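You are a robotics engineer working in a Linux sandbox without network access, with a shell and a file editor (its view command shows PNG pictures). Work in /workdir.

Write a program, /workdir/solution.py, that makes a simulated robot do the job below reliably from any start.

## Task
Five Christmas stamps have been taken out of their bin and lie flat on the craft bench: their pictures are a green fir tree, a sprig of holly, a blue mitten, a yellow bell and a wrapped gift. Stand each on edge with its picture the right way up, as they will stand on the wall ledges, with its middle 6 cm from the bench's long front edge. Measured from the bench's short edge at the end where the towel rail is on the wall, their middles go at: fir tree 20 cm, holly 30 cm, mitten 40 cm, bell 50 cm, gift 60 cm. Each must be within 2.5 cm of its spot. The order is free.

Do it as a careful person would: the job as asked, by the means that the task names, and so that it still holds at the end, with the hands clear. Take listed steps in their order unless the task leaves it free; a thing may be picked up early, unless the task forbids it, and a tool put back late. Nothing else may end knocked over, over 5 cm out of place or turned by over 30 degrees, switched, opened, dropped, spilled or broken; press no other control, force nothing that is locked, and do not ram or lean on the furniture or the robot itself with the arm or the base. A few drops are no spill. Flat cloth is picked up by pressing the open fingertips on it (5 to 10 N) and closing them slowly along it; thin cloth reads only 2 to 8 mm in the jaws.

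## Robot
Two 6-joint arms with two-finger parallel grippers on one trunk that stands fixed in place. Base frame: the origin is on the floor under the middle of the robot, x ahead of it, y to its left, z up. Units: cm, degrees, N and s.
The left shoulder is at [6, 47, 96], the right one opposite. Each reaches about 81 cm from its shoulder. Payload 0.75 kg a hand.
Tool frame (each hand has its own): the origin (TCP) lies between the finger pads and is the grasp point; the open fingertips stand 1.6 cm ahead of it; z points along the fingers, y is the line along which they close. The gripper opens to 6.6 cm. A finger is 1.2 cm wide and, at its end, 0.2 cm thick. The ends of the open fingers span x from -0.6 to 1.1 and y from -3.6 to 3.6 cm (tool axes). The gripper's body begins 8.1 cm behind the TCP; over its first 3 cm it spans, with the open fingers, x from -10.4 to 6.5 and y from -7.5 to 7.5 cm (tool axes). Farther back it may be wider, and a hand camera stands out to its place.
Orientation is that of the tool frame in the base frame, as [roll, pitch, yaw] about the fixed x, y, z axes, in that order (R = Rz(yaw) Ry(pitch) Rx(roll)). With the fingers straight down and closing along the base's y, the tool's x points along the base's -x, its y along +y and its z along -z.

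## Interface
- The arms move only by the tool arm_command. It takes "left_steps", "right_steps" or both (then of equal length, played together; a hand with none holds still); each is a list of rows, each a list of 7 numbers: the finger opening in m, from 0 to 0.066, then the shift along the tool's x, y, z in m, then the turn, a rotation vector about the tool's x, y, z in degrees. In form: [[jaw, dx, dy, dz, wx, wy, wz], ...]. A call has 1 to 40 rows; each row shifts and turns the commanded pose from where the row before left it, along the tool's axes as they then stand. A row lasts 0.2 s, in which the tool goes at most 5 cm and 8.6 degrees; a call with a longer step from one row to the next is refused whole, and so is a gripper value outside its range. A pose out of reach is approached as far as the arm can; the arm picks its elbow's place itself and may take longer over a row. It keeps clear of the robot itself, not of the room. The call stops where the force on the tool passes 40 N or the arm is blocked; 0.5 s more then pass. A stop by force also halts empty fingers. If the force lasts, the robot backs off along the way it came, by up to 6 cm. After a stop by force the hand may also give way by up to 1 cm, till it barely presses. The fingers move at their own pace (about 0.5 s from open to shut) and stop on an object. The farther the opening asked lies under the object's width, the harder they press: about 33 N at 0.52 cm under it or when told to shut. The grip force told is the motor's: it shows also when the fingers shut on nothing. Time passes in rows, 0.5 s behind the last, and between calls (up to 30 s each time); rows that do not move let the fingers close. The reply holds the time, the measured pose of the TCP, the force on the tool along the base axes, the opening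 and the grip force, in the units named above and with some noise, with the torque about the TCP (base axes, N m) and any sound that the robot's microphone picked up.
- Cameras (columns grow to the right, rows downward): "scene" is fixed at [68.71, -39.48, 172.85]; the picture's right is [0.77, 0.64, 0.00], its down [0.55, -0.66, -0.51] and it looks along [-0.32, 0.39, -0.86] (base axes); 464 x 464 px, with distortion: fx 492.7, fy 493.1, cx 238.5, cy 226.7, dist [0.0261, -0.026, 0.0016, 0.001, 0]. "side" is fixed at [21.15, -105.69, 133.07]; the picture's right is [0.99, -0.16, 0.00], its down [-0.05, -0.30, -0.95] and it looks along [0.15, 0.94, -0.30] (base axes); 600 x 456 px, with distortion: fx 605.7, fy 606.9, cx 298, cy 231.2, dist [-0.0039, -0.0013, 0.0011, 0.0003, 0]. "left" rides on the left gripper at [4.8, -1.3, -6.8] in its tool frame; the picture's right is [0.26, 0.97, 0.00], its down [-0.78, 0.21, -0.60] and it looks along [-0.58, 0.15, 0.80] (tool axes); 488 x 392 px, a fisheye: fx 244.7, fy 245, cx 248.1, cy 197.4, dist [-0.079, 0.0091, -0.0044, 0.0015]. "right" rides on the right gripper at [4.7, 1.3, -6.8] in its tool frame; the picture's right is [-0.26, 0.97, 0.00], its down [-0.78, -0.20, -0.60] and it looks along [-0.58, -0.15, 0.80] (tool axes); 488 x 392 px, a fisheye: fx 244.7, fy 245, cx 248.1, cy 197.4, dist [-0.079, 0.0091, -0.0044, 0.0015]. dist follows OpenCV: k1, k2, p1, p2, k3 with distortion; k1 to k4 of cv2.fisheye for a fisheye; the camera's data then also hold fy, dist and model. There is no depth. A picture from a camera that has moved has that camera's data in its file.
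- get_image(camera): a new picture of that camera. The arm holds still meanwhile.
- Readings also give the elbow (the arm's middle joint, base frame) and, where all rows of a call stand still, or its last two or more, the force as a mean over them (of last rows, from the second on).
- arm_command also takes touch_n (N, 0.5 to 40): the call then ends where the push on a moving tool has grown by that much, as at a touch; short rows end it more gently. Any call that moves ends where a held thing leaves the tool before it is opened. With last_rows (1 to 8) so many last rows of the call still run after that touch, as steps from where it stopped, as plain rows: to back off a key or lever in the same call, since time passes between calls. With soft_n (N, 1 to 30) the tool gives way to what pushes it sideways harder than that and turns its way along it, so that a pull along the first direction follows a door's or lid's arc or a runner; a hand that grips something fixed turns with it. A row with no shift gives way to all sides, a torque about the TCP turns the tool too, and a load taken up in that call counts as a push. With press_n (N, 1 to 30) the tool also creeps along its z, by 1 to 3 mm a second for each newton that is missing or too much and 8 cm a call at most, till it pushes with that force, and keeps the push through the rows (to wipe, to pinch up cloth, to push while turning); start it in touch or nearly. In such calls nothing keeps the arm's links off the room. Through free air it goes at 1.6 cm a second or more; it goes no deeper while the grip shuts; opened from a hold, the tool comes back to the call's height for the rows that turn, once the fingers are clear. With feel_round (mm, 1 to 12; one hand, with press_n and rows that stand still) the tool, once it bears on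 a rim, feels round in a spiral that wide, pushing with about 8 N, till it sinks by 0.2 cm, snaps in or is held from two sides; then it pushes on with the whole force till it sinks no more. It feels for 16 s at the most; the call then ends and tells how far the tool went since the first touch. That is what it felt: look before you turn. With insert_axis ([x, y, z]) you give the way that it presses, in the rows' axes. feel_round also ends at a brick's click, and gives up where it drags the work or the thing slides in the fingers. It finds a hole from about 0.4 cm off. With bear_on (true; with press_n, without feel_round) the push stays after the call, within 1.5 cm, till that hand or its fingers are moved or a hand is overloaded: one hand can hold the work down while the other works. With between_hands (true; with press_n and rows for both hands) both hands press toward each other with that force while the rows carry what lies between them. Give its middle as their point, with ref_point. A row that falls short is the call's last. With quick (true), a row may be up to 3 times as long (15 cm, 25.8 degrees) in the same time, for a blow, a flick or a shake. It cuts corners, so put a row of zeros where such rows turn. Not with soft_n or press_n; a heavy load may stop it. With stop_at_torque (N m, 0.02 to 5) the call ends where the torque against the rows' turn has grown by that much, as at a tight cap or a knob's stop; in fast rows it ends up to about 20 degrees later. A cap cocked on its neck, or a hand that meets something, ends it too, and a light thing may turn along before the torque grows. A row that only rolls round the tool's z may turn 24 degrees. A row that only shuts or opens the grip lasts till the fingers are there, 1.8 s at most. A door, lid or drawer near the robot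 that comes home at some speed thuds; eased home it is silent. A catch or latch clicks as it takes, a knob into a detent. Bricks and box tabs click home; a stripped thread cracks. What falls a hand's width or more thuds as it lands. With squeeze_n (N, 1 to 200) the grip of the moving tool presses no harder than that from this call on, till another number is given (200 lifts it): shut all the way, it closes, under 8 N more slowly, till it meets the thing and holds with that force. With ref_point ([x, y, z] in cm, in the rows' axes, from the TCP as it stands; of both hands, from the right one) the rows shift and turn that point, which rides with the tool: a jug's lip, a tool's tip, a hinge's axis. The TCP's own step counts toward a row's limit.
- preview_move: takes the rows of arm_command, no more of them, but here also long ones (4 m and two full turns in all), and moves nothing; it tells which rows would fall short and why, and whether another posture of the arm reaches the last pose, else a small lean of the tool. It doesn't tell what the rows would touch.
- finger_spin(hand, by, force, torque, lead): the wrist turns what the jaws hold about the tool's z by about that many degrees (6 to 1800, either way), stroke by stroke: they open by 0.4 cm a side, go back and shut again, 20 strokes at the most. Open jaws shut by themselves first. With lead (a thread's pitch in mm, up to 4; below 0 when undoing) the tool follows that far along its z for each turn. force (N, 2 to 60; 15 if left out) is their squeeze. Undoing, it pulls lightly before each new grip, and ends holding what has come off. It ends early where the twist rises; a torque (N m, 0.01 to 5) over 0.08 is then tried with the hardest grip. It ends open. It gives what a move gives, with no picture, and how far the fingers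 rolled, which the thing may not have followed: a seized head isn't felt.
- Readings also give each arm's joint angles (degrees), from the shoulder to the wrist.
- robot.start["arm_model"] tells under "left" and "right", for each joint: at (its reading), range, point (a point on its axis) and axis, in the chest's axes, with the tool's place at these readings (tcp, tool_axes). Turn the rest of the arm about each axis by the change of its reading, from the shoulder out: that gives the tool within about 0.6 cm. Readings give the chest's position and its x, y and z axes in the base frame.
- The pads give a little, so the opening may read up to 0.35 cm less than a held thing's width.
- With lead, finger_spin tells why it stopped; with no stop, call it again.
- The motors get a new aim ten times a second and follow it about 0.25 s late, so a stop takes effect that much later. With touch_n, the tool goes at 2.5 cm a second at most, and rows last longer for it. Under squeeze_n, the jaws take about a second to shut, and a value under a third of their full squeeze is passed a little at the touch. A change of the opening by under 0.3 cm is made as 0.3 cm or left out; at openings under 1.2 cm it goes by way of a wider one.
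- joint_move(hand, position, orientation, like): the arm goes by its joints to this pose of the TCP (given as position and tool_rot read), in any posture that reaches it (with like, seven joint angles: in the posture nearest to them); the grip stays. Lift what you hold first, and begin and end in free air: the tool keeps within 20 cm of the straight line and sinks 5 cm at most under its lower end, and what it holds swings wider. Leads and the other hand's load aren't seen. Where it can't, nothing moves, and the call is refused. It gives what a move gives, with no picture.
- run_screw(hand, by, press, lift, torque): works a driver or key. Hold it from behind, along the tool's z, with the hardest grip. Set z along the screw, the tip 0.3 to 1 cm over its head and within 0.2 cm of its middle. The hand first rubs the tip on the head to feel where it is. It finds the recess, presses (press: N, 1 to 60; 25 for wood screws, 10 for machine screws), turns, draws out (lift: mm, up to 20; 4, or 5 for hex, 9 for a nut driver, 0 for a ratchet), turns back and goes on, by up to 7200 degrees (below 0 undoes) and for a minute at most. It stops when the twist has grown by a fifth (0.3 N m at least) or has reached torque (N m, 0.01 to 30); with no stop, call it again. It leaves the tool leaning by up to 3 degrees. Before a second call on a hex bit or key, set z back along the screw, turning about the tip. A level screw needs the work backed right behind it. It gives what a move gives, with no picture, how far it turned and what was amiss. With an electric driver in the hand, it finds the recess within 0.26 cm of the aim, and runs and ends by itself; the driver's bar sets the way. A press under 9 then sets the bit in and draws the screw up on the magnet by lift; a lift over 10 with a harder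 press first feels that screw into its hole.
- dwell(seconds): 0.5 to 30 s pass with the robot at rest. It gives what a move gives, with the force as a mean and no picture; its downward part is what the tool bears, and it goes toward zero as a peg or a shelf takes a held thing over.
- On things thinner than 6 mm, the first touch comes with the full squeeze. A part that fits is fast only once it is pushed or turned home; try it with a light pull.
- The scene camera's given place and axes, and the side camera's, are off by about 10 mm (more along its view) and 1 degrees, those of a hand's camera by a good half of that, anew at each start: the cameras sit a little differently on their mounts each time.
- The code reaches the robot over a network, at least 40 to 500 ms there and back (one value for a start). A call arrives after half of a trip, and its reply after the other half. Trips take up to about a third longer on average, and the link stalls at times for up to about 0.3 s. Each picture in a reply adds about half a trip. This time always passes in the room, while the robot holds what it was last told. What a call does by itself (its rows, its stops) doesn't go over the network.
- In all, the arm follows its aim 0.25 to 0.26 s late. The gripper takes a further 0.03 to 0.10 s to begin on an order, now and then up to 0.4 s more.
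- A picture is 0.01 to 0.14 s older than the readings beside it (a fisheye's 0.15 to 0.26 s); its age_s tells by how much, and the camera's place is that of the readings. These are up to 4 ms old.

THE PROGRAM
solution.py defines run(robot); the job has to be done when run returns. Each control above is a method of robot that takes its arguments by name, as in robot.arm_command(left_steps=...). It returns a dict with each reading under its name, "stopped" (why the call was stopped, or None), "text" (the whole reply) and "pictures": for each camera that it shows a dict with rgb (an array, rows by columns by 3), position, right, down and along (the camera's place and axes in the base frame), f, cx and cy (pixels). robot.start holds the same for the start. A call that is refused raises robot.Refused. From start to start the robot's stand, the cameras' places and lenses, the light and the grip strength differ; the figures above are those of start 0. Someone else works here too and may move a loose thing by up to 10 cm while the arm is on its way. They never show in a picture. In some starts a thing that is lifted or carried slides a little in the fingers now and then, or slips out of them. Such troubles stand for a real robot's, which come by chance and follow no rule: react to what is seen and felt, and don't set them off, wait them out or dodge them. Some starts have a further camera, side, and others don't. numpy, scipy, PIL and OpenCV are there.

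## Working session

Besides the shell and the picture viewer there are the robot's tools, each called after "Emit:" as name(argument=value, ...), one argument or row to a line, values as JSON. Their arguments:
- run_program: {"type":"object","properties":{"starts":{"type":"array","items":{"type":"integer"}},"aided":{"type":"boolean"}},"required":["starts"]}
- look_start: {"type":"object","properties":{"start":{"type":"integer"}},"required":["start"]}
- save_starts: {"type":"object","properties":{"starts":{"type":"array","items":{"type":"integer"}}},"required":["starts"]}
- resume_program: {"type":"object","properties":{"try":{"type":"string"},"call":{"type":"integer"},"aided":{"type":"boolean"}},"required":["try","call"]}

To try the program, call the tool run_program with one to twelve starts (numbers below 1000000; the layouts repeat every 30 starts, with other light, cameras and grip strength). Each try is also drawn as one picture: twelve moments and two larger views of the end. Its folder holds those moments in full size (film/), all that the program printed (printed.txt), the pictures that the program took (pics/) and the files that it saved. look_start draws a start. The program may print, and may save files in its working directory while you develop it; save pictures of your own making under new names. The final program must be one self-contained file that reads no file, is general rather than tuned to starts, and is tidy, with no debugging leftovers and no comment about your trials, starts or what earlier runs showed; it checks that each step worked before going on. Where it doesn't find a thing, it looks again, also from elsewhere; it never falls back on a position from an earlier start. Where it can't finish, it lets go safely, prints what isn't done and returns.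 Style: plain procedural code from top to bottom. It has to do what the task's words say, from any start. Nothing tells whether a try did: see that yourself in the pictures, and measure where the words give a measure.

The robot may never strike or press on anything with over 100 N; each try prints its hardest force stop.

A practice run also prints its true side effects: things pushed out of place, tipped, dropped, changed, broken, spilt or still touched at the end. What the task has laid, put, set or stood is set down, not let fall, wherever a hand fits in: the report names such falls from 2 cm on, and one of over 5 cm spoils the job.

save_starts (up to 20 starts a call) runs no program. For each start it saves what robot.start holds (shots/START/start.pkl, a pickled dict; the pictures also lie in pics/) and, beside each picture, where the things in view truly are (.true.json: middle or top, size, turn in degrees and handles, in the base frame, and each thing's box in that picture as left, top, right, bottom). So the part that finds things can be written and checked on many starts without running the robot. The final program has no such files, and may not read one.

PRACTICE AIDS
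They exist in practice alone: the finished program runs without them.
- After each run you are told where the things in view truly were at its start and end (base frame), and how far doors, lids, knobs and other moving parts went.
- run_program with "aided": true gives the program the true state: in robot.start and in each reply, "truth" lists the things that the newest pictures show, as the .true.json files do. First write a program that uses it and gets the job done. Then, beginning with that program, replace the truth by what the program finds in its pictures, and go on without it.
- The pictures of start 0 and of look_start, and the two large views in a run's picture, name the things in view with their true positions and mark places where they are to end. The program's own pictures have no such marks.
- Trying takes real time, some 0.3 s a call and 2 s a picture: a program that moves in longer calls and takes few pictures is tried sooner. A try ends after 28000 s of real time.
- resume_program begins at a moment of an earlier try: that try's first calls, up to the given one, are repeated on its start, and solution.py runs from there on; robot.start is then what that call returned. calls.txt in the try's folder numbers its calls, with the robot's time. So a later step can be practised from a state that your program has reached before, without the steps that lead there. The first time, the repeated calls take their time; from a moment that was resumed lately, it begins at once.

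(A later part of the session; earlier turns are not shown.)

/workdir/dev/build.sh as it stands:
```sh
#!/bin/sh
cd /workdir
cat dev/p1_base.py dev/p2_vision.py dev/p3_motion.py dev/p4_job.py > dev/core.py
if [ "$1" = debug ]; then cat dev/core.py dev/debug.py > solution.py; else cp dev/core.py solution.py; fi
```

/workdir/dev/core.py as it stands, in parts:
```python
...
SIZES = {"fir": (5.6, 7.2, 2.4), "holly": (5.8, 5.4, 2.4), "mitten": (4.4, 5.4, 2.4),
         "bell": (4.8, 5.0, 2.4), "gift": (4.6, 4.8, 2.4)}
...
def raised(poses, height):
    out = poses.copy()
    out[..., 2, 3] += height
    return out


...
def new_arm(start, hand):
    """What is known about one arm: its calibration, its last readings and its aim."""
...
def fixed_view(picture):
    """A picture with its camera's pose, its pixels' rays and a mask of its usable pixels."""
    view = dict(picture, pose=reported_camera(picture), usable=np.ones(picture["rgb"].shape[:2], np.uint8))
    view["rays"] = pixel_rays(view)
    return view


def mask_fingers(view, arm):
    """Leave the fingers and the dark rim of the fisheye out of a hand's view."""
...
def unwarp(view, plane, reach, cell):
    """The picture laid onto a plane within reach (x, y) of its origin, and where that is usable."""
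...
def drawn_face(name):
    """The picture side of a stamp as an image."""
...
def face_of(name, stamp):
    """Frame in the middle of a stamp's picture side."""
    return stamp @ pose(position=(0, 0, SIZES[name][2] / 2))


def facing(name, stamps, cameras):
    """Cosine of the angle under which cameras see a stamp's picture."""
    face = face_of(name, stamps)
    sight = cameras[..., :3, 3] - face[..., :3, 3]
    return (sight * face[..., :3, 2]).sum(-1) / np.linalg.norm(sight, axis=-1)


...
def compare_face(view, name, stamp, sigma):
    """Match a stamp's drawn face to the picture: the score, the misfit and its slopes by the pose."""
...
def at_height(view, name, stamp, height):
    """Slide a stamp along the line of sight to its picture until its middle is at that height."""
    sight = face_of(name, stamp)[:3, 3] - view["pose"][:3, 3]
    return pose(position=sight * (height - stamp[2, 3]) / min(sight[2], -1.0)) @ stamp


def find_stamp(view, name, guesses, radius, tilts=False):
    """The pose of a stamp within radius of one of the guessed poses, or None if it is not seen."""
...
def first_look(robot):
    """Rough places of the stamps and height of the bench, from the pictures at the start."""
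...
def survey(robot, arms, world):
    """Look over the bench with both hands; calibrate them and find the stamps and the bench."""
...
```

```bash
cd /workdir && cat dev/p4_job.py dev/debug.py dev/t_first.py
```

```text
# ------------------------------------------------------------------------------------ looking around

# Survey poses of a hand: ahead of and out from the stamps' middle, over the bench, lean, yaw inward.
SURVEY = ((-14, 22, 22, 0, 0), (-16, 28, 19, -20, 0), (-12, 14, 16, 10, 25), (-14, 3, 15, 20, -15),
          (-19, 3, 14, 50, 0), (-19, 18, 14, 50, 0))


def first_look(robot):
    """Rough places of the stamps and height of the bench, from the pictures at the start."""
    views = [fixed_view(picture) for picture in robot.start["pictures"].values()]
    ahead = np.array([50.0, 0.0])
    for level in (85.0, 76.0, 94.0):
        stamps = {}
        for view in views:
            for name in SIZES:
                if name not in stamps and view["model"] != "fisheye":
                    stamp = find_flat(view, name, ahead, level, 42.0)
                    if stamp is not None:
                        stamps[name] = at_height(view, name, stamp, level + 1.2)
        if len(stamps) >= 2:
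            return {"level": level, "stamps": stamps}
    return {"level": 85.0, "stamps": {}}


def survey(robot, arms, world):
    """Look over the bench with both hands; calibrate them and find the stamps and the bench."""
    places = [stamp[:2, 3] for stamp in world["stamps"].values()]
    middle = np.median(places, 0) if places else np.array([50.0, 0.0])
    world["bench"] = pose(position=(*middle, world["level"]))
    views, sightings = [], []
    for shift in (0, 10, -8):
        for hand in arms:
            arm = work_with(robot, arms, world, hand)
            for ahead, out, height, lean, yaw in SURVEY:
                place = (middle[0] + ahead, middle[1] + arm["side"] * out + shift, world["level"] + height)
                travel(robot, arm, world, within_reach(arm, hand_pose(place, lean, -arm["side"] * yaw)))
                view = look(robot, arm)
                views.append(view)
                arm["calibrated"] = calibrate_mount(arm, [v for v in views if v["hand"] == hand])
                view["pose"] = tool_now(arm) @ arm["mount"]
                mask_fingers(view, arm)
                for name in SIZES:
                    stamp = None
                    if name in world["stamps"]:
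                        stamp = find_again(view, name, world["stamps"][name], 12.0)
                    elif lean < 30:
                        stamp = find_flat(view, name, middle, world["level"], 35.0)
                    if stamp is not None:
                        world["stamps"].setdefault(name, stamp)
                        stamp = fit_face(view, name, stamp, True)[1]
                        sightings.append((view, name, inverse(view["pose"]) @ stamp))
                if sightings:
                    agreeing = calibrate_arms(arms, world, sightings)
        if not sightings:
            continue
        for view, name, seen in sightings:
            note_stamp(world, name, view["pose"] @ seen)
        for view in views:
            view["pose"] = tool_at(arms[view["hand"]], view["joints"]) @ arms[view["hand"]]["mount"]
        bench = find_bench([view for view in views if view["pose"][2, 2] < -0.5], world)
        enough = all(sum(view["hand"] == hand for view, _, _ in agreeing) >= 8 for hand in arms)
        if bench is not None and enough and all(arm["calibrated"] for arm in arms.values()):
            world["bench"] = bench
            return True
    return False


def note_stamp(world, name, stamp):
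    """Remember a stamp as resting on the bench where it was just seen."""
    world["stamps"][name] = resting(name, squared_up(stamp[:3, :3]), stamp[:3, 3], world["level"])


def update_stamps(view, world, names):
    """Refresh the stamps that a view shows about where they were; give their names."""
    seen = []
    for name in names:
        stamp = find_again(view, name, world["stamps"][name], 12.0) if name in world["stamps"] else None
        if stamp is not None:
            note_stamp(world, name, at_height(view, name, stamp, world["stamps"][name][2, 3]))
            seen.append(name)
    return seen


def look_for(robot, arms, world, name, around):
    """Search for a stamp that is not where it was thought to be."""
    hand = "left" if around[1] > 0 else "right"
    arm = work_with(robot, arms, world, hand)
    for ahead, aside, lean in ((-10, 0, 10), (-14, 8, 25), (-14, -8, 25)):
        place = (around[0] + ahead, around[1] + aside, world["level"] + 16)
        travel(robot, arm, world, within_reach(arm, hand_pose(place, lean)))
        view = look(robot, arm)
        stamp = find_flat(view, name, around, world["level"], 25.0)
        if stamp is None and name in world["stamps"]:
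            stamp = find_again(view, name, world["stamps"][name], 12.0)
        if stamp is not None:
            note_stamp(world, name, stamp)
            return True
    world["stamps"].pop(name, None)
    return False


# ------------------------------------------------------------------------------------ handling

def holds(arm, name, grip):
    """Whether the jaws are as far apart as the stamp is wide in this grip."""
    return abs(arm["width"] - np.abs(grip[:3, 1]) @ SIZES[name]) < 0.6


def pick(robot, arms, world, hand, name, grip):
    """Line the fingers up over a stamp by camera, lower them around it and close them."""
    arm = work_with(robot, arms, world, hand)
    stamp = world["stamps"][name]
    hover = stamp[2, 3] + half_height(name, stamp) + 1.0 - apply(stamp @ grip, finger_points(OPEN))[:, 2].min()
    if not travel(robot, arm, world, raised(stamp @ grip, hover + 2.5)):
        return False
    for attempt in range(5):
        view = look(robot, arm)
        if attempt == 0:
            update_stamps(view, world, other_stamps(world, name))
        seen = find_again(view, name, stamp)
        if seen is None:
            look_for(robot, arms, world, name, stamp[:3, 3])
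            return False
        note_stamp(world, name, seen)
        distance, angle = gap(stamp, seen)
        if distance > 2 or angle > 8:
            return False
        stamp = seen
        off = inverse(tool_now(arm)) @ raised(stamp @ grip, hover)
        if attempt and abs(off[1, 3]) < 0.15 and np.linalg.norm(off[:3, 3]) < 0.5:
            break
        slide(robot, arm, raised(stamp @ grip, hover))
    if slide(robot, arm, stamp @ grip) and gap(tool_now(arm), stamp @ grip)[0] < 0.6:
        set_jaw(robot, arm, 0.0)
        if holds(arm, name, grip):
            return True
        set_jaw(robot, arm, OPEN)
    print(f"The grip on the {name} stamp failed.")
    slide(robot, arm, raised(stamp @ grip, hover + 2.5))
    return False


def held_pose(robot, arm, name, grip, held):
    """The stamp's pose in the tool's frame as the camera sees it now, or None if it is gone."""
    if not holds(arm, name, grip):
        return None
    view = look(robot, arm)
    tool = tool_now(arm)
    if facing(name, held, arm["mount"]) < 0.3:
        return held
    guesses = tool @ pose(position=PADS) @ pose(turn("y", np.array([0, -15, 15, -30, 30]))) @ pose(position=-PADS) @ held
    stamp = find_stamp(view, name, guesses, 2.5, tilts=True)
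    return held if stamp is None else inverse(tool) @ stamp


def set_down(robot, arm, tool):
    """Lower a held stamp until the bench keeps the hand from following; tell whether it did."""
    for depth in (0.5, 0.9, 1.3, 1.7):
        if not slide(robot, arm, raised(tool, -depth), 0.4, pressing=True):
            return False
        if tool_now(arm)[2, 3] > tool[2, 3] - depth + 0.25:
            return True
    return True


def let_go(robot, arm, world, name):
    """Open the fingers and draw them back from the stamp along their length, then up."""
    set_jaw(robot, arm, OPEN)
    back = tool_now(arm) @ pose(position=(0, 0, -3.5))
    drive(robot, arm, np.vstack([straight(tool_now(arm), back, 0.5), straight(back, raised(back, 3.0), 1.0)]))


def carry(robot, arms, world, hand, name, grip, target):
    """Lift the gripped stamp, carry it to the target pose, set it down and see how it rests."""
    arm, held = arms[hand], inverse(grip)
    slide(robot, arm, raised(tool_now(arm), 1.5))
    for attempt in range(5):
        last = held
        held = held_pose(robot, arm, name, grip, held)
        if held is None:
            print(f"The {name} stamp slipped out of the fingers.")
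            around = (tool_now(arm) @ last)[:3, 3]
            slide(robot, arm, raised(tool_now(arm), 5.0), 1.0)
            set_jaw(robot, arm, OPEN)
            look_for(robot, arms, world, name, around)
            return
        distance, angle = gap(tool_now(arm) @ held, raised(target, 1.3))
        if distance < 0.5 and angle < 2:
            break
        travel(robot, arm, world, raised(target, 1.3) @ inverse(held), name, held)
    set_down(robot, arm, target @ inverse(held))
    note_stamp(world, name, tool_now(arm) @ held)
    let_go(robot, arm, world, name)
    if not update_stamps(look(robot, arm), world, [name]):
        look_for(robot, arms, world, name, target[:3, 3])


def next_move(arms, world, current):
    """The stamp to move next with its plan: the one in work, else the farthest from the arms."""
    def distance(name):
        return min(np.linalg.norm(world["stamps"][name][:3, 3] - arm["shoulder"]) for arm in arms.values())

    waiting = [name for name in world["stamps"] if not is_placed(world, name)]
    for name in sorted(waiting, key=lambda name: (name != current, -distance(name))):
        move = plan(arms, world, name)
        if move is not None:
            return name, move
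    return None, None


def run(robot):
    arms = {hand: new_arm(robot.start, hand) for hand in ("right", "left")}
    world = first_look(robot)
    if not survey(robot, arms, world):
        print("Not done: the bench and the stamps could not be made out; no stamp was moved.")
        return
    name = None
    for _ in range(30):
        name, move = next_move(arms, world, name)
        if name is None:
            break
        hand, grip, target = move
        if pick(robot, arms, world, hand, name, grip):
            carry(robot, arms, world, hand, name, grip, target)
    for arm in arms.values():
        park(robot, arm, world)
    missing = [name for name in SIZES if not is_placed(world, name)]
    print("Not done: " + ", ".join(missing) if missing else "All five stamps stand on their spots.")


# ======================================================================== development tracing
import pickle as _pickle, time as _time, traceback as _tb
np.set_printoptions(precision=2, suppress=True, linewidth=200)
_LOG = []
_STATE = {"truth": {}, "calls": 0, "t": 0}


class _Proxy:
    def __init__(self, robot):
        self._r = robot
        self.start, self.Refused = robot.start, robot.Refused

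    def __getattr__(self, key):
        def call(**kw):
            reply = getattr(self._r, key)(**kw)
            _STATE["calls"] += 1
            _STATE["t"] = reply.get("t", _STATE["t"])
            for h in ("left", "right"):
                if h + "_steps" in kw:
                    _STATE["force"] = np.array(reply[h + "_contact_force"])
            for t in reply.get("truth") or []:
                _STATE["truth"][t["name"]] = t
            _LOG.append((key, kw, dict(reply)))
            return reply
        return call


def _brief(T):
    return None if T is None else "%s up%s" % (T[:3, 3], T[2, :3])


def _wrap(fname, tell):
    inner = globals()[fname]

    def outer(*a, **k):
        t0 = _time.process_time()
        out = inner(*a, **k)
        text = tell(out, *a, **k)
        if text is not None:
            print("[%3d %5.1f] %s %s (%.1fs)" % (_STATE["calls"], _STATE["t"], fname, text, _time.process_time() - t0))
        return out
    globals()[fname] = outer


def _tell_survey(out, robot, arms, world):
    _STATE["world"], _STATE["arms"] = world, arms
    b = world["bench"]
    return "%s bench %s yaw %.2f\n   %s\n   %s" % (out, b[:3, 3], np.degrees(np.arctan2(b[1, 0], b[0, 0])), {n: T[:2, 3] for n, T in world["stamps"].items()},
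        [(h, a["errors"], (inverse(a["given_mount"]) @ a["mount"])[:3, 3]) for h, a in arms.items()])


def _tell_plan(out, arms, world, name):
    if out is None:
        return name + " none"
    B = inverse(world["bench"])
    lean = lambda T: np.degrees(np.arctan2(-(T[2, 0]), -T[2, 2])).round()
    yaw = lambda T: np.degrees(np.arctan2(-T[0, 1], T[1, 1])).round()
    a, b = B @ world["stamps"][name] @ out[1], B @ out[2] @ out[1]
    return "%s %s from %s lean %s yaw %s to %s lean %s yaw %s close%s" % (name, out[0], _brief(B @ world["stamps"][name]), -lean(a), yaw(a), _brief(B @ out[2]), -lean(b), yaw(b), out[1][:3, 1])


def _tell_look(out, robot, arm):
    _LOG.append(("view", {k: v for k, v in out.items() if k in ("pose", "hand", "joints")}, _pickle.dumps((arm, _STATE.get("world")))))


def _six(T):
    return np.r_[T[:3, 3], Rotation.from_matrix(T[:3, :3]).as_rotvec(degrees=True)]


_wrap("first_look", lambda out, robot: "%s %s" % (out["level"], {n: T[:2, 3] for n, T in out["stamps"].items()}))
_wrap("calibrate_arms", lambda out, arms, world, s: "%d of %d level %.2f" % (len(out), len(s), world["level"]) if len(out) < len(s) else None)
_wrap("survey", _tell_survey)
_wrap("plan", _tell_plan)
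_wrap("look", _tell_look)
_wrap("slide", lambda out, robot, arm, goal, *a, **k: "off %s F %s" % ((tool_now(arm) - goal)[:3, 3], _STATE.get("force")))
_wrap("pick", lambda out, robot, arms, world, hand, name, grip: "%s width %.2f" % (out, arms[hand]["width"]))
_wrap("held_pose", lambda out, robot, arm, name, grip, held: "gone" if out is None else "%s%s w %.2f" % (_six(out @ grip), " UNSEEN" if out is held else "", arm["width"]))
_wrap("look_for", lambda out, robot, arms, world, name, around: "%s %s %s" % (name, out, _brief(world["stamps"].get(name))))
_wrap("carry", lambda out, robot, arms, world, hand, name, grip, target: "%s rests off %s" % (name, _six(inverse(target) @ world["stamps"][name]) if name in world["stamps"] else None))
_run = run


def run(robot):
    try:
        _run(_Proxy(robot))
    except Exception:
        print(_tb.format_exc())
    _pickle.dump((dict(robot.start), _LOG), open("log.pkl", "wb"))
import sys,time,pickle,json,types; sys.path.insert(0,'/workdir/dev')
from core import *
np.set_printoptions(precision=1,suppress=True,linewidth=200)
def truth(s):
    T={}
    for c in('scene','side','left','right'):
        for t in json.load(open(f'/workdir/shots/{s}/pics/000_{c}.true.json'))['things']: T[t['name']]=t
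    return {n:pose(turn('z',T[n+' stamp']['yaw']),T[n+' stamp']['centre']) for n in SIZES}
if __name__=='__main__':
  for s in map(int,sys.argv[1:]):
    st=pickle.load(open(f'/workdir/shots/{s}/start.pkl','rb')); st['pictures'].pop('side'); t=time.time()
    w=first_look(types.SimpleNamespace(start=st)); T=truth(s)
    print(s,w['level'],{n:np.array(gap(T[n],v)) for n,v in w['stamps'].items()},round(time.time()-t,1))
```

```bash
cd /workdir && sh dev/build.sh debug && python -c "import ast;ast.parse(open('solution.py').read())" && wc solution.py && ls runs
```

```text
 1145  6555 53685 solution.py
003_start1
004_start2
004_start4
004_start6
```

Emit:
run_program(
  starts=[2],
  aided=true,
)

```text
start 2: the program ran to its end; ended at 425 s after 171 calls; force stops 0; side effects: none; picture: runs/005_start2/film.png
truly, at the start (base frame, cm): fir stamp middle [44.2, 1.2, 87.2], turned -94.0 degrees; holly stamp middle [45.1, 12.2, 87.2], turned -94.0 degrees; mitten stamp middle [42.7, -20.7, 87.2], turned -94.0 degrees; bell stamp middle [43.3, -9.7, 87.2], turned -94.0 degrees; gift stamp middle [41.6, -31.7, 87.2], turned -94.0 degrees; stamp brush middle [53.2, -24.5, 87.7], turned -86.0 degrees; leaf stamp middle [52.1, -40.4, 87.2], turned -84.0 degrees; button stamp middle [67.0, -29.0, 87.6], turned 4.0 degrees; daisy stamp middle [63.0, -42.2, 87.2], turned -89.0 degrees; greeting stamp middle [52.1, -54.5, 87.2], turned -98.0 degrees; small card middle [57.3, -3.2, 86.1], turned -6.0 degrees; thanks stamp middle [69.1, -20.6, 87.6], turned -1.0 degrees; crumpled paper middle [55.5, 26.4, 87.8], turned -94.0 degrees; star stamp middle [62.3, -52.2, 87.2], turned -106.0 degrees; bin lid middle [76.2, -25.6, 93.2], turned -4.0 degrees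; embossing plate middle [65.8, 15.7, 90.3], turned to -1.0 degrees (shut -1.0, open 98.0)
truly, at the end (base frame, cm): fir stamp middle [31.6, 14.8, 89.6], turned -92.0 degrees; craft bench top [56.8, -71.9, 86.0], turned -94.0 degrees; holly stamp middle [30.9, 5.0, 88.7], turned -94.0 degrees; mitten stamp middle [30.1, -4.7, 88.7], turned -93.0 degrees; bell stamp middle [29.4, -14.8, 88.5], turned -93.0 degrees; gift stamp middle [28.7, -24.5, 88.4], turned -93.0 degrees; greeting stamp middle [52.1, -54.5, 87.2], turned -98.0 degrees; leaf stamp middle [52.1, -40.4, 87.2], turned -84.0 degrees; stamp brush middle [53.2, -24.5, 87.7], turned -86.0 degrees; crumpled paper middle [55.5, 26.4, 87.8], turned -94.0 degrees; star stamp middle [62.3, -52.2, 87.2], turned -106.0 degrees; ink pad middle [51.2, -73.5, 86.8], turned -91.0 degrees; daisy stamp middle [63.0, -42.2, 87.2], turned -89.0 degrees
truly, parts that move: embossing plate turns from -1 (shut) to 98 (open) degrees: -1 at the start, -1 to -1 on the way, -1 at the end; press bed slides from 0 (shut) to 200 (open) mm: 0 at the start, 0 to 0 on the way, 0 at the end; top paper cabinet drawer slides from 0 (shut) to 605 (open) mm: 0 at the start, 0 to 0 on the way, 0 at the end; press crank turns from 0 (shut) to 1440 (open) degrees: 0 at the start, 0 to 0 on the way, 0 at the end; second paper cabinet drawer slides from 0 (shut) to 605 (open) mm: 0 at the start, 0 to 0 on the way, 0 at the end; press roller turns from 0 (shut) to 360 (open) degrees: 0 at the start, 0 to 0 on the way, 0 at the end
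83.5] plan holly left from [ 7.54 -7.95  1.2 ] up[-0.  0.  1.] lean 40.0 yaw 0.0 to [  6.  -30.    2.7] up[0. 1. 0.] lean -50.0 yaw 0.0 close[-1.  0.  0.] (0.0s)
[119 291.2] slide off [-0.    0.07 -0.07] F [ 3.1 -1.6  5.7] (0.0s)
[121 293.4] slide off [ 0.02  0.09 -0.17] F [ 3.6 -0.9  6.2] (0.0s)
[122 294.9] pick True width 5.68 (0.4s)
[123 296.6] slide off [ 0.02  0.03 -0.4 ] F [-1.5  1.3 -9.1] (0.0s)
[124 296.6] held_pose [ 0.17  0.03 -0.15  0.45 -0.56  0.03] w 5.68 (1.7s)
[127 309.5] held_pose [ 0.18  0.03 -0.15  0.44 -0.71  0.05] w 5.68 (1.8s)
[128 313.6] slide off [ 0.02 -0.02  0.54] F [-1.8 -2.5 10.2] (0.0s)
[131 318.5] carry holly rests off [-0.01  0.   -0.12  0.    0.3  -0.  ] (3.9s)
[131 318.5] plan gift right from [ 35.55 -78.62   1.2 ] up[-0. -0.  1.] lean -20.0 yaw -33.0 to [ 11.5 -63.    1.2] up[0. 0. 1.] lean -20.0 yaw -30.0 close[0. 1. 0.] (0.3s)
[137 340.8] look_for gift True [ 42.25 -31.29  87.19] up[0. 0. 1.] (0.7s)
[137 340.8] pick False width 6.57 (0.8s)
[137 340.8] plan gift right from [ 19.29 -65.98   1.2 ] up[0. 0. 1.] lean 25.0 yaw 0.0 to [  6.  -60.    2.4] up[0. 1. 0.] lean -65.0 yaw 0.0 close[-1.  0.  0.] (0.0s)
[140 348.0] slide off [0.02 0.03 0.02] F [4.7 1.9 6. ] (0.0s)
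[142 350.3] slide off [-0.07 -0.12 -0.13] F [5.  2.4 5.8] (0.0s)
[143 351.8] pick True width 4.48 (0.4s)
[144 353.4] slide off [-0.08 -0.09 -0.41] F [-3.4 -1.1 -9.8] (0.0s)
[145 353.4] held_pose [ 0.05 -0.03 -0.2   0.69 -2.07  0.1 ] w 4.48 (0.8s)
[148 365.6] held_pose [ 0.05 -0.03 -0.21  0.48 -2.13  0.01] w 4.48 (0.9s)
[150 368.8] held_pose [ 0.05 -0.03 -0.21  0.48 -2.26 -0.  ] w 4.48 (1.0s)
[151 372.3] slide off [0.07 0.24 0.46] F [-3.4  0.6 16.6] (0.0s)
[154 377.0] carry gift rests off [-0.32 -0.    0.24  0.    0.95  0.  ] (3.1s)
[154 377.0] plan mitten right from [ 19.53 -54.96   1.2 ] up[-0.  0.  1.] lean 25.0 yaw -0.0 to [  6.  -40.    2.7] up[0. 1. 0.] lean -65.0 yaw 0.0 close[-1.  0.  0.] (0.0s)
[158 389.6] slide off [-0.05 -0.06 -0.06] F [6.  4.2 5.8] (0.0s)
[160 392.1] slide off [-0.08 -0.1  -0.02] F [2.  0.4 5.1] (0.0s)
[161 393.6] pick True width 4.28 (0.7s)
[162 395.2] slide off [-0.09 -0.08 -0.42] F [-1.9 -2.2 -9.7] (0.0s)
[163 395.2] held_pose [-0.   -0.02 -0.11  0.58 -1.54  0.17] w 4.28 (1.0s)
[165 404.9] held_pose [-0.   -0.02 -0.11  0.18 -1.26  0.02] w 4.28 (1.0s)
[166 408.1] slide off [0.04 0.18 0.44] F [-1.   0.   8.9] (0.0s)
[169 413.1] carry mitten rests off [-0.23  0.    0.23 -0.    0.62  0.  ] (2.3s)
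All five stamps stand on their spots.
```

View /workdir/runs/005_start2/film.png

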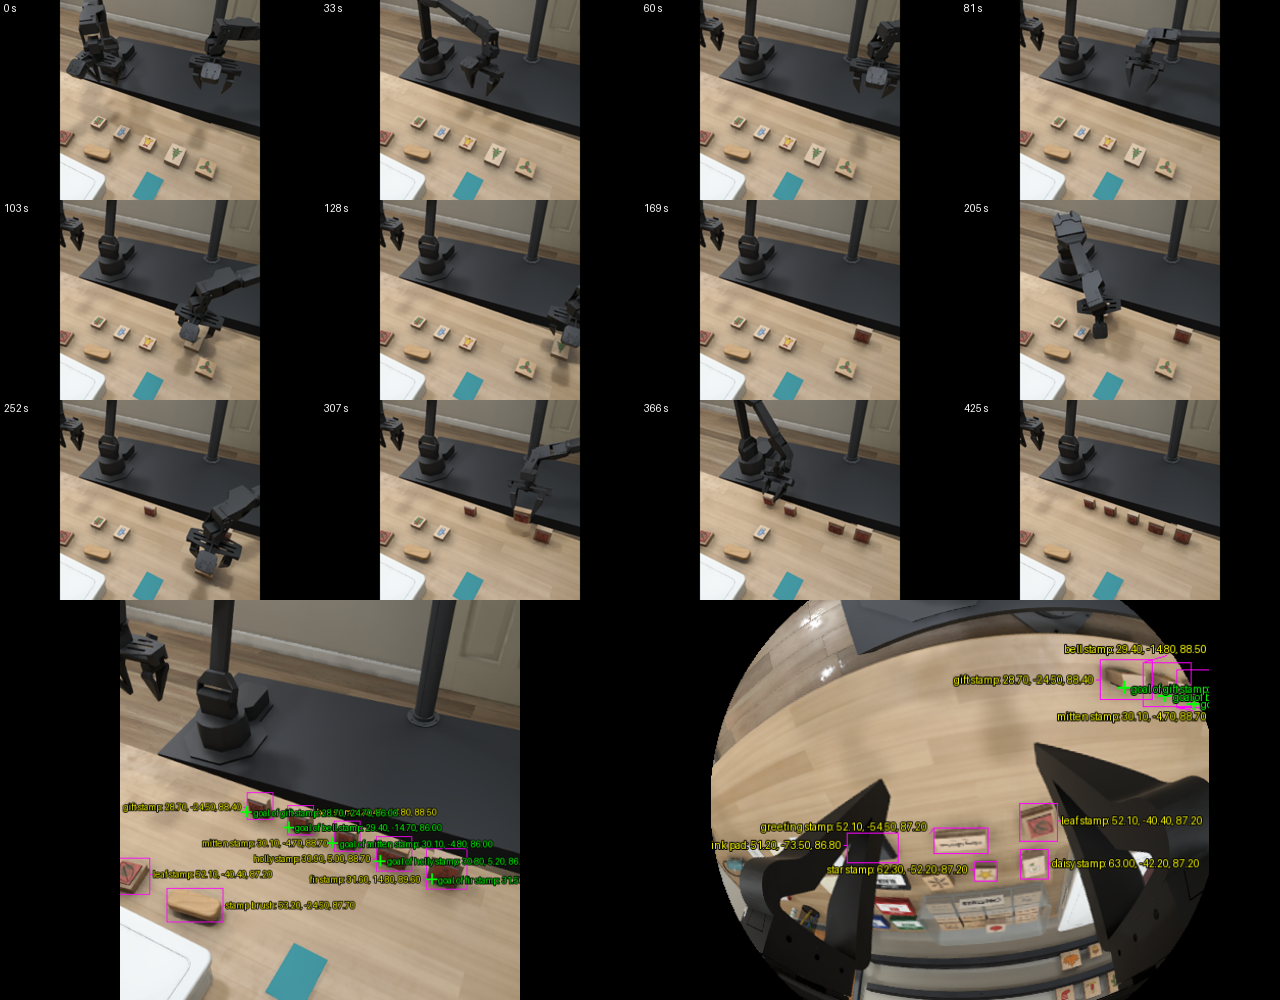

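```bash
cd /workdir && cat runs/005_start2/printed.txt | head -80; ls runs/005_start2 runs/005_start2/pics | head -80
```

```text
[  0   0.0] first_look 85.0 {'fir': array([43.07,  3.2 ]), 'holly': array([44.1 , 14.21]), 'mitten': array([ 41.42, -18.64]), 'bell': array([42.06, -7.74]), 'gift': array([ 40.22, -29.47])} (9.1s)
[ 11  38.5] calibrate_arms 12 of 14 level 86.25 (0.4s)
[ 13  43.3] calibrate_arms 16 of 18 level 86.22 (0.4s)
[ 17  60.2] calibrate_arms 19 of 21 level 86.20 (0.6s)
[ 19  64.5] calibrate_arms 20 of 22 level 86.20 (0.6s)
[ 21  69.3] calibrate_arms 22 of 24 level 86.20 (0.5s)
[ 23  75.7] calibrate_arms 25 of 27 level 86.13 (0.6s)
[ 25  81.0] calibrate_arms 27 of 32 level 86.02 (0.9s)
[ 27  87.5] calibrate_arms 30 of 36 level 85.99 (0.7s)
[ 27  87.5] survey True bench [27.46 35.84 85.99] yaw -3.87
   {'fir': array([46.81,  1.19]), 'holly': array([45.83, 12.74]), 'mitten': array([ 46.75, -23.83]), 'bell': array([42.85, -8.5 ]), 'gift': array([ 57.62, -45.  ])}
   [('right', array([-0.36,  0.14, -0.45,  1.55, -1.29,  1.82,  0.07,  0.15,  0.11,  0.72, -0.52,  1.82]), array([ 0.2 , -0.09, -0.72])), ('left', array([-1.12,  0.59, -0.24,  4.16, -1.43, -0.93,  0.01,  0.05, -0.06, -0.33, -0.45, -0.93]), array([ 0.56, -0.24,  0.07]))] (10.9s)
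[ 27  87.5] plan fir left from [ 21.65 -33.27   1.2 ] up[-0.  0.  1.] lean -30.0 yaw 0.0 to [  7.5 -13.    1.2] up[0. 0. 1.] lean -30.0 yaw -0.0 close[-1.  0.  0.] (0.2s)
[ 31  98.9] look_for fir True [37.16  6.49 87.19] up[-0. -0.  1.] (0.8s)
[ 31  98.9] pick False width 6.59 (1.0s)
[ 31  98.9] plan fir left from [ 11.65 -28.63   1.2 ] up[-0. -0.  1.] lean -0.0 yaw -1.0 to [  7.5 -13.    1.2] up[0. 0. 1.] lean -0.0 yaw -0.0 close[-1.  0.  0.] (0.2s)
[ 34 105.6] slide off [-0.02  0.12 -0.2 ] F [ 3.1 -3.2  6.4] (0.0s)
[ 36 107.3] slide off [-0.05 -0.   -0.21] F [-4.5  5.  -7.5] (0.0s)
[ 38 109.6] slide off [-0.03 -0.08 -0.02] F [ 2.5 -3.3  6.3] (0.0s)
[ 39 111.0] pick True width 5.49 (0.9s)
[ 40 112.7] slide off [-0.    0.11 -0.77] F [ -0.7   0.7 -10.1] (0.0s)
[ 41 112.7] held_pose [-0.01  0.04 -0.08  0.66 -0.5   0.16] w 5.49 (1.6s)
[ 43 119.2] held_pose [-0.01  0.04 -0.08  0.69 -0.54  0.16] w 5.49 (1.4s)
[ 44 123.1] slide off [0.05 0.01 0.43] F [ 3.1 -1.1  5.5] (0.0s)
[ 47 127.8] carry fir rests off [-0.   -0.04  0.   -0.    0.    0.41] (3.2s)
[ 47 127.8] plan fir left from [  7.46 -13.     1.2 ] up[-0. -0.  1.] lean 40.0 yaw 0.0 to [  6.  -20.    3.6] up[0. 1. 0.] lean -50.0 yaw 0.0 close[-1.  0.  0.] (0.0s)
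[ 50 135.3] slide off [-0.06  0.09 -0.03] F [ 4.  -2.1  5.4] (0.0s)
[ 52 137.6] slide off [ 0.05 -0.03 -0.06] F [ 5.9 -2.2  5.1] (0.0s)
[ 53 139.0] pick True width 5.49 (0.4s)
[ 54 140.7] slide off [ 0.05 -0.01 -0.34] F [-1.8  0.5 -9.5] (0.0s)
[ 55 140.7] held_pose [ 0.1   0.03 -0.05  1.53  1.36  0.83] w 5.49 (1.7s)
[ 57 151.0] held_pose [ 0.09  0.03 -0.04  1.81  1.53  0.98] w 5.49 (1.7s)
[ 58 155.0] slide off [-0.01 -0.16  0.48] F [-1.  -0.3 13. ] (0.0s)
[ 61 159.8] carry fir rests off [ 0.11  0.   -0.03 -0.    1.46  0.  ] (3.9s)
[ 61 159.8] plan bell right from [ 18.35 -43.2    1.2 ] up[-0. -0.  1.] lean -10.0 yaw 6.0 to [  7.5 -53.    1.2] up[0. 0. 1.] lean -10.0 yaw 30.0 close[-1.  0.  0.] (0.4s)
[ 66 180.7] slide off [0.14 0.12 0.22] F [2.5 3.2 5.2] (0.0s)
[ 68 183.1] slide off [-0.   -0.05 -0.36] F [3.8 3.9 6.6] (0.0s)
[ 69 184.6] pick True width 4.69 (0.7s)
[ 70 186.3] slide off [-0.13 -0.12 -0.7 ] F [-0.7 -1.3 -9.1] (0.0s)
[ 71 186.3] held_pose [-0.06 -0.01 -0.32  0.29 -0.2  -0.42] w 4.69 (0.3s)
[ 73 191.7] held_pose [-0.08 -0.02 -0.31  0.25 -0.44 -0.42] w 4.69 (0.2s)
[ 74 194.4] slide off [0.12 0.02 0.46] F [1.9 1.4 8. ] (0.0s)
[ 77 198.9] carry bell rests off [0.01 0.13 0.   0.   0.   0.25] (0.8s)
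[ 77 198.9] plan bell right from [  7.61 -52.94   1.2 ] up[-0.  0.  1.] lean 40.0 yaw 30.0 to [  6.  -50.    2.5] up[0. 1. 0.] lean -50.0 yaw 0.0 close[-1.  0.  0.] (0.0s)
[ 80 207.8] slide off [ 0.1  -0.11  0.05] F [4.2 4.2 5.9] (0.0s)
[ 82 210.2] slide off [-0.02  0.   -0.  ] F [3.4 3.3 5.2] (0.0s)
[ 83 211.6] pick True width 4.67 (0.8s)
[ 84 213.3] slide off [-0.05 -0.06 -0.36] F [-3.4 -2.5 -8.9] (0.0s)
[ 85 213.3] held_pose [ 0.06 -0.02 -0.12 -0.04 -1.08 -0.  ] w 4.67 (0.8s)
[ 88 223.8] held_pose [ 0.05 -0.02 -0.12  0.03 -0.96  0.06] w 4.67 (0.8s)
[ 90 226.9] held_pose [ 0.05 -0.02 -0.11  0.02 -0.93  0.05] w 4.67 (0.8s)
[ 91 229.9] slide off [0.01 0.06 0.39] F [-2.   2.5 14.1] (0.0s)
[ 94 234.8] carry bell rests off [-0.12  0.    0.12  0.    0.95 -0.  ] (2.6s)
[ 94 234.8] plan holly left from [ 19.65 -21.82   1.2 ] up[-0.  0.  1.] lean -5.0 yaw -0.0 to [ 7.5 -8.   1.2] up[0. 0. 1.] lean -5.0 yaw -0.0 close[-1.  0.  0.] (0.3s)
[ 99 254.9] slide off [ 0.14 -0.18  0.01] F [ 2.  -0.4  6.7] (0.0s)
[101 256.6] slide off [ 0.09 -0.08 -0.07] F [ 14.4 -12.6  -0.5] (0.0s)
[103 258.8] slide off [-0.08 -0.06  0.  ] F [ 3.4 -4.   6.5] (0.0s)
[104 260.3] pick True width 5.68 (0.6s)
[105 261.9] slide off [-0.01  0.16 -0.65] F [-1.2  0.9 -9.7] (0.0s)
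[106 261.9] held_pose [-0.1   0.02 -0.04  0.15  0.37  0.14] w 5.68 (1.1s)
[108 268.6] held_pose [-0.1   0.02 -0.04  0.27  0.21  0.14] w 5.68 (1.1s)
[110 272.0] held_pose [-0.1   0.02 -0.04  0.27  0.21  0.14] w 5.68 (1.1s)
[112 275.4] held_pose [-0.1   0.02 -0.04  0.24  0.23  0.15] w 5.68 (1.1s)
[113 279.0] slide off [0.11 0.04 0.45] F [ 1.4 -1.  20.8] (0.0s)
[116 283.5] carry holly rests off [-0.05  0.04  0.    0.    0.    0.03] (4.7s)
[116 283.5] plan holly left from [ 7.54 -7.95  1.2 ] up[-0.  0.  1.] lean 40.0 yaw 0.0 to [  6.  -30.    2.7] up[0. 1. 0.] lean -50.0 yaw 0.0 close[-1.  0.  0.] (0.0s)
[119 291.2] slide off [-0.    0.07 -0.07] F [ 3.1 -1.6  5.7] (0.0s)
[121 293.4] slide off [ 0.02  0.09 -0.17] F [ 3.6 -0.9  6.2] (0.0s)
[122 294.9] pick True width 5.68 (0.4s)
[123 296.6] slide off [ 0.02  0.03 -0.4 ] F [-1.5  1.3 -9.1] (0.0s)
[124 296.6] held_pose [ 0.17  0.03 -0.15  0.45 -0.56  0.03] w 5.68 (1.7s)
[127 309.5] held_pose [ 0.18  0.03 -0.15  0.44 -0.71  0.05] w 5.68 (1.8s)
[128 313.6] slide off [ 0.02 -0.02  0.54] F [-1.8 -2.5 10.2] (0.0s)
[131 318.5] carry holly rests off [-0.01  0.   -0.12  0.    0.3  -0.  ] (3.9s)
[131 318.5] plan gift right from [ 35.55 -78.62   1.2 ] up[-0. -0.  1.] lean -20.0 yaw -33.0 to [ 11.5 -63.    1.2] up[0. 0. 1.] lean -20.0 yaw -30.0 close[0. 1. 0.] (0.3s)
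[137 340.8] look_for gift True [ 42.25 -31.29  87.19] up[0. 0. 1.] (0.7s)
[137 340.8] pick False width 6.57 (0.8s)
[137 340.8] plan gift right from [ 19.29 -65.98   1.2 ] up[0. 0. 1.] lean 25.0 yaw 0.0 to [  6.  -60.    2.4] up[0. 1. 0.] lean -65.0 yaw 0.0 close[-1.  0.  0.] (0.0s)
[140 348.0] slide off [0.02 0.03 0.02] F [4.7 1.9 6. ] (0.0s)
[142 350.3] slide off [-0.07 -0.12 -0.13] F [5.  2.4 5.8] (0.0s)
runs/005_start2:
calls.txt
film
film.png
log.pkl
pics
printed.txt
solution.py

runs/005_start2/pics:
000_left.json
000_left.png
000_right.json
000_right.png
000_scene.json
000_scene.png
000_side.json
000_side.png
004_right.json
004_right.png
007_right.json
007_right.png
009_right.json
009_right.png
012_right.json
012_right.png
015_right.json
015_right.png
017_right.json
017_right.png
023_left.json
023_left.png
025_left.json
025_left.png
028_left.json
028_left.png
031_left.json
031_left.png
034_left.json
034_left.png
037_left.json
037_left.png
040_left.json
040_left.png
042_left.json
042_left.png
045_left.json
045_left.png
047_left.json
047_left.png
049_left.json
049_left.png
054_left.json
054_left.png
057_left.json
057_left.png
062_left.json
062_left.png
064_left.json
064_left.png
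067_left.json
067_left.png
071_left.json
071_left.png
074_left.json
074_left.png
079_left.json
079_left.png
084_right.json
084_right.png
087_right.json
087_right.png
091_right.json
091_right.png
094_right.json
094_right.png
098_right.json
098_right.png
101_right.json
101_right.png
```

```bash
cd /workdir && cat > dev/lg.py <<'EOF'
import sys,pickle,types,time; sys.path.insert(0,'/workdir/dev')
from core import *
np.set_printoptions(precision=2,suppress=True,linewidth=220)
def load(run):
    return pickle.load(open(f'/workdir/runs/{run}/log.pkl','rb'))
def views(log):
    """(call number, view, arm, world, truth) for each look"""
    n=0
    for i,(k,kw,r) in enumerate(log):
        if k!='view': n+=1; continue
        rep=log[i-1][2]; v=fixed_view(rep['pictures'][kw['hand']]); v.update(kw)
        arm,world=pickle.loads(r); mask_fingers(v,arm)
        yield n,v,arm,world,{t['name']:t for t in rep.get('truth') or []}
class Replay:
    def __init__(s,start,log):
        s.start=start; s.calls=[c for c in log if c[0]!='view']; s.i=0; s.Refused=RuntimeError
    def __getattr__(s,key):
        def call(**kw):
            while s.calls[s.i][0]!=key:
                if key!='get_image': return s.calls[s.i-1][2] if s.calls[s.i-1][0]==key else s.last
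                s.i+=1
            r=s.calls[s.i][2]; s.i+=1
            if key=='arm_command': s.last=r
            return r
        return call
EOF
cat > /tmp/a.py <<'EOF'
import sys; sys.path.insert(0,'/workdir/dev')
from lg import *
import core
st,log=load('005_start2')
rob=Replay(st,log)
arms={h:new_arm(st,h) for h in('right','left')}
world=first_look(rob)
S={}
inner=core.calibrate_arms
def ca(a,w,s):
    out=inner(a,w,s); S['s']=s; S['ok']=out; return out
core.calibrate_arms=ca
core.survey(rob,arms,world)
ids=[]
for v,n,seen in S['s']:
    if id(v) not in ids: ids.append(id(v))
    T=v['pose']@seen
    print(ids.index(id(v)),v['hand'],n,'dist %.0f'%np.linalg.norm(seen[:3,3]),'facing %.2f'%facing(n,T,v['pose']),'score %.2f'%compare_face(v,n,T,1.0)[0],T[:3,3],T[2,:3],at_height(v,n,T,87.2)[:2,3],any(seen is x[2] for x in S['ok']))
EOF
python /tmp/a.py
```

```text
0 right fir dist 48 facing 0.58 score 0.99 [45.93  3.23 85.81] [0.02 0.02 1.  ] [44.77  1.68] True
0 right gift dist 34 facing 0.79 score 0.97 [ 42.35 -31.31  87.15] [-0.   -0.01  1.  ] [ 42.31 -31.31] True
1 right gift dist 32 facing 0.79 score 0.97 [ 42.28 -31.26  87.23] [-0.   -0.01  1.  ] [ 42.3  -31.25] True
2 right mitten dist 29 facing 0.70 score 0.90 [ 43.5  -20.28  87.06] [-0.01 -0.01  1.  ] [ 43.36 -20.29] True
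2 right bell dist 32 facing 0.64 score 0.97 [43.85 -9.28 87.26] [-0.01  0.    1.  ] [43.91 -9.24] True
2 right gift dist 29 facing 0.69 score 0.97 [ 42.47 -31.36  87.01] [-0.01  0.    1.  ] [ 42.29 -31.27] True
3 right fir dist 32 facing 0.59 score 0.98 [45.94  2.09 86.34] [0.02 0.03 1.  ] [44.78  1.66] True
3 right holly dist 37 facing 0.49 score 0.99 [46.06 13.04 86.89] [-0.01 -0.    1.  ] [45.63 12.68] True
3 right mitten dist 32 facing 0.56 score 0.95 [ 43.72 -20.57  86.9 ] [ 0.02 -0.01  1.  ] [ 43.34 -20.33] True
4 right fir dist 37 facing 0.36 score 0.98 [46.5   2.28 86.44] [ 0. -0.  1.] [44.67  1.64] True
4 right holly dist 32 facing 0.30 score 0.45 [39.31  8.33 89.58] [0.14 0.18 0.98] [45.14 12.47] False
4 right mitten dist 55 facing 0.55 score 0.73 [ 61.96 -27.68  81.37] [ 0.63  0.52 -0.57] [ 48.51 -22.3 ] False
4 right bell dist 33 facing 0.40 score 0.96 [44.37 -9.3  87.  ] [-0.01  0.01  1.  ] [43.88 -9.29] True
4 right gift dist 39 facing 0.32 score 0.97 [ 42.99 -31.8   86.87] [-0.01 -0.01  1.  ] [ 42.25 -31.2 ] True
5 right fir dist 46 facing 0.30 score 0.98 [47.23  3.9  86.12] [-0. -0.  1.] [44.67  1.71] True
5 right mitten dist 33 facing 0.40 score 0.90 [ 44.19 -20.18  86.84] [0.01 0.   1.  ] [ 43.38 -20.29] True
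5 right bell dist 36 facing 0.37 score 0.97 [44.14 -9.18 87.11] [0.01 0.01 1.  ] [43.93 -9.28] True
5 right gift dist 32 facing 0.39 score 0.98 [ 42.76 -31.38  86.95] [ 0.01 -0.02  1.  ] [ 42.23 -31.25] True
6 left holly dist 35 facing 0.75 score 0.97 [45.54 12.69 87.28] [ 0.02 -0.01  1.  ] [45.61 12.69] True
6 left mitten dist 50 facing 0.58 score 0.95 [ 44.29 -21.95  85.94] [ 0.04 -0.    1.  ] [ 43.31 -20.31] True
6 left bell dist 39 facing 0.64 score 0.98 [43.21 -8.28 88.24] [-0.06  0.05  1.  ] [44.04 -9.18] True
7 left holly dist 35 facing 0.72 score 0.98 [45.69 12.68 87.15] [ 0.01 -0.01  1.  ] [45.64 12.7 ] True
8 left fir dist 31 facing 0.67 score 0.96 [45.43  1.53 86.6 ] [0.   0.01 1.  ] [44.78  1.73] True
8 left bell dist 33 facing 0.59 score 0.97 [43.74 -9.2  87.34] [ 0.02 -0.01  1.  ] [43.89 -9.32] True
9 left fir dist 33 facing 0.57 score 0.95 [46.14  1.88 86.29] [0.02 0.02 1.  ] [44.79  1.68] True
9 left holly dist 35 facing 0.50 score 0.99 [45.98 12.87 86.99] [-0. -0.  1.] [45.66 12.69] True
9 left mitten dist 36 facing 0.49 score 0.96 [ 43.79 -20.65  86.87] [ 0.01 -0.01  1.  ] [ 43.33 -20.3 ] True
10 left fir dist 35 facing 0.33 score 0.97 [45.92  2.03 86.72] [ 0.   -0.02  1.  ] [44.69  1.73] True
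10 left holly dist 34 facing 0.30 score 0.46 [42.09 10.57 88.46] [0.13 0.15 0.98] [45.41 12.57] False
10 left mitten dist 26 facing 0.46 score 0.23 [ 37.24 -16.02  90.99] [-0.66 -0.08  0.74] [ 47.46 -21.12] False
10 left bell dist 32 facing 0.37 score 0.96 [43.73 -9.24 87.3 ] [-0.  0.  1.] [43.99 -9.27] True
10 left gift dist 69 facing 0.60 score 0.60 [ 62.72 -49.98  78.87] [0.34 0.29 0.89] [ 43.02 -31.6 ] False
11 left fir dist 36 facing 0.35 score 0.98 [46.81  1.18 86.38] [-0.  0.  1.] [44.72  1.73] True
11 left holly dist 34 facing 0.35 score 0.98 [45.83 12.73 87.12] [-0. -0.  1.] [45.61 12.71] True
11 left mitten dist 48 facing 0.30 score 0.93 [ 46.44 -23.51  85.98] [0.02 0.02 1.  ] [ 43.46 -20.41] True
11 left bell dist 35 facing 0.54 score 0.28 [42.61 -8.31 87.42] [-0.08  0.35  0.93] [43.14 -8.65] False
```

```bash
cd /workdir && cat > /tmp/b.py <<'EOF'
import sys; sys.path.insert(0,'/workdir/dev')
from lg import *
st,log=load('005_start2')
want={41:'fir',55:'fir',71:'bell',85:'bell',106:'holly',124:'holly',145:'gift',163:'mitten'}
tiles=[];raw=[]
for n,v,arm,world,tr in views(log):
    if n in want:
        name=want[n]
        T=find_stamp(v,name,[raised(world['stamps'][name],1.0)],2.5,True)
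        sc=compare_face(v,name,T,1.0)[0]
        img,us,g=unwarp(v,face_of(name,T),(4.2,4.2),0.02)
        d=drawn_face(name); h=np.array(SIZES[name][:2])/2
        img=img.copy(); c=(np.array(img.shape[1::-1])-1)/2
        cv2.rectangle(img,tuple((c-h/0.02).astype(int)),tuple((c+h/0.02).astype(int)),(0,255,255),1)
        cv2.putText(img,'%s %.2f'%(name,sc),(5,15),0,0.5,(255,0,255),1)
        tiles.append(img); raw.append(v['rgb'])
M=np.vstack([np.hstack(tiles[:4]),np.hstack(tiles[4:8])])
cv2.imwrite('view/inhand.png',M[...,::-1])
cv2.imwrite('view/inhand_raw.png',np.vstack([np.hstack(raw[:3]),np.hstack(raw[3:6])])[...,::-1])
EOF
python /tmp/b.py
```

```text
(no output)
```

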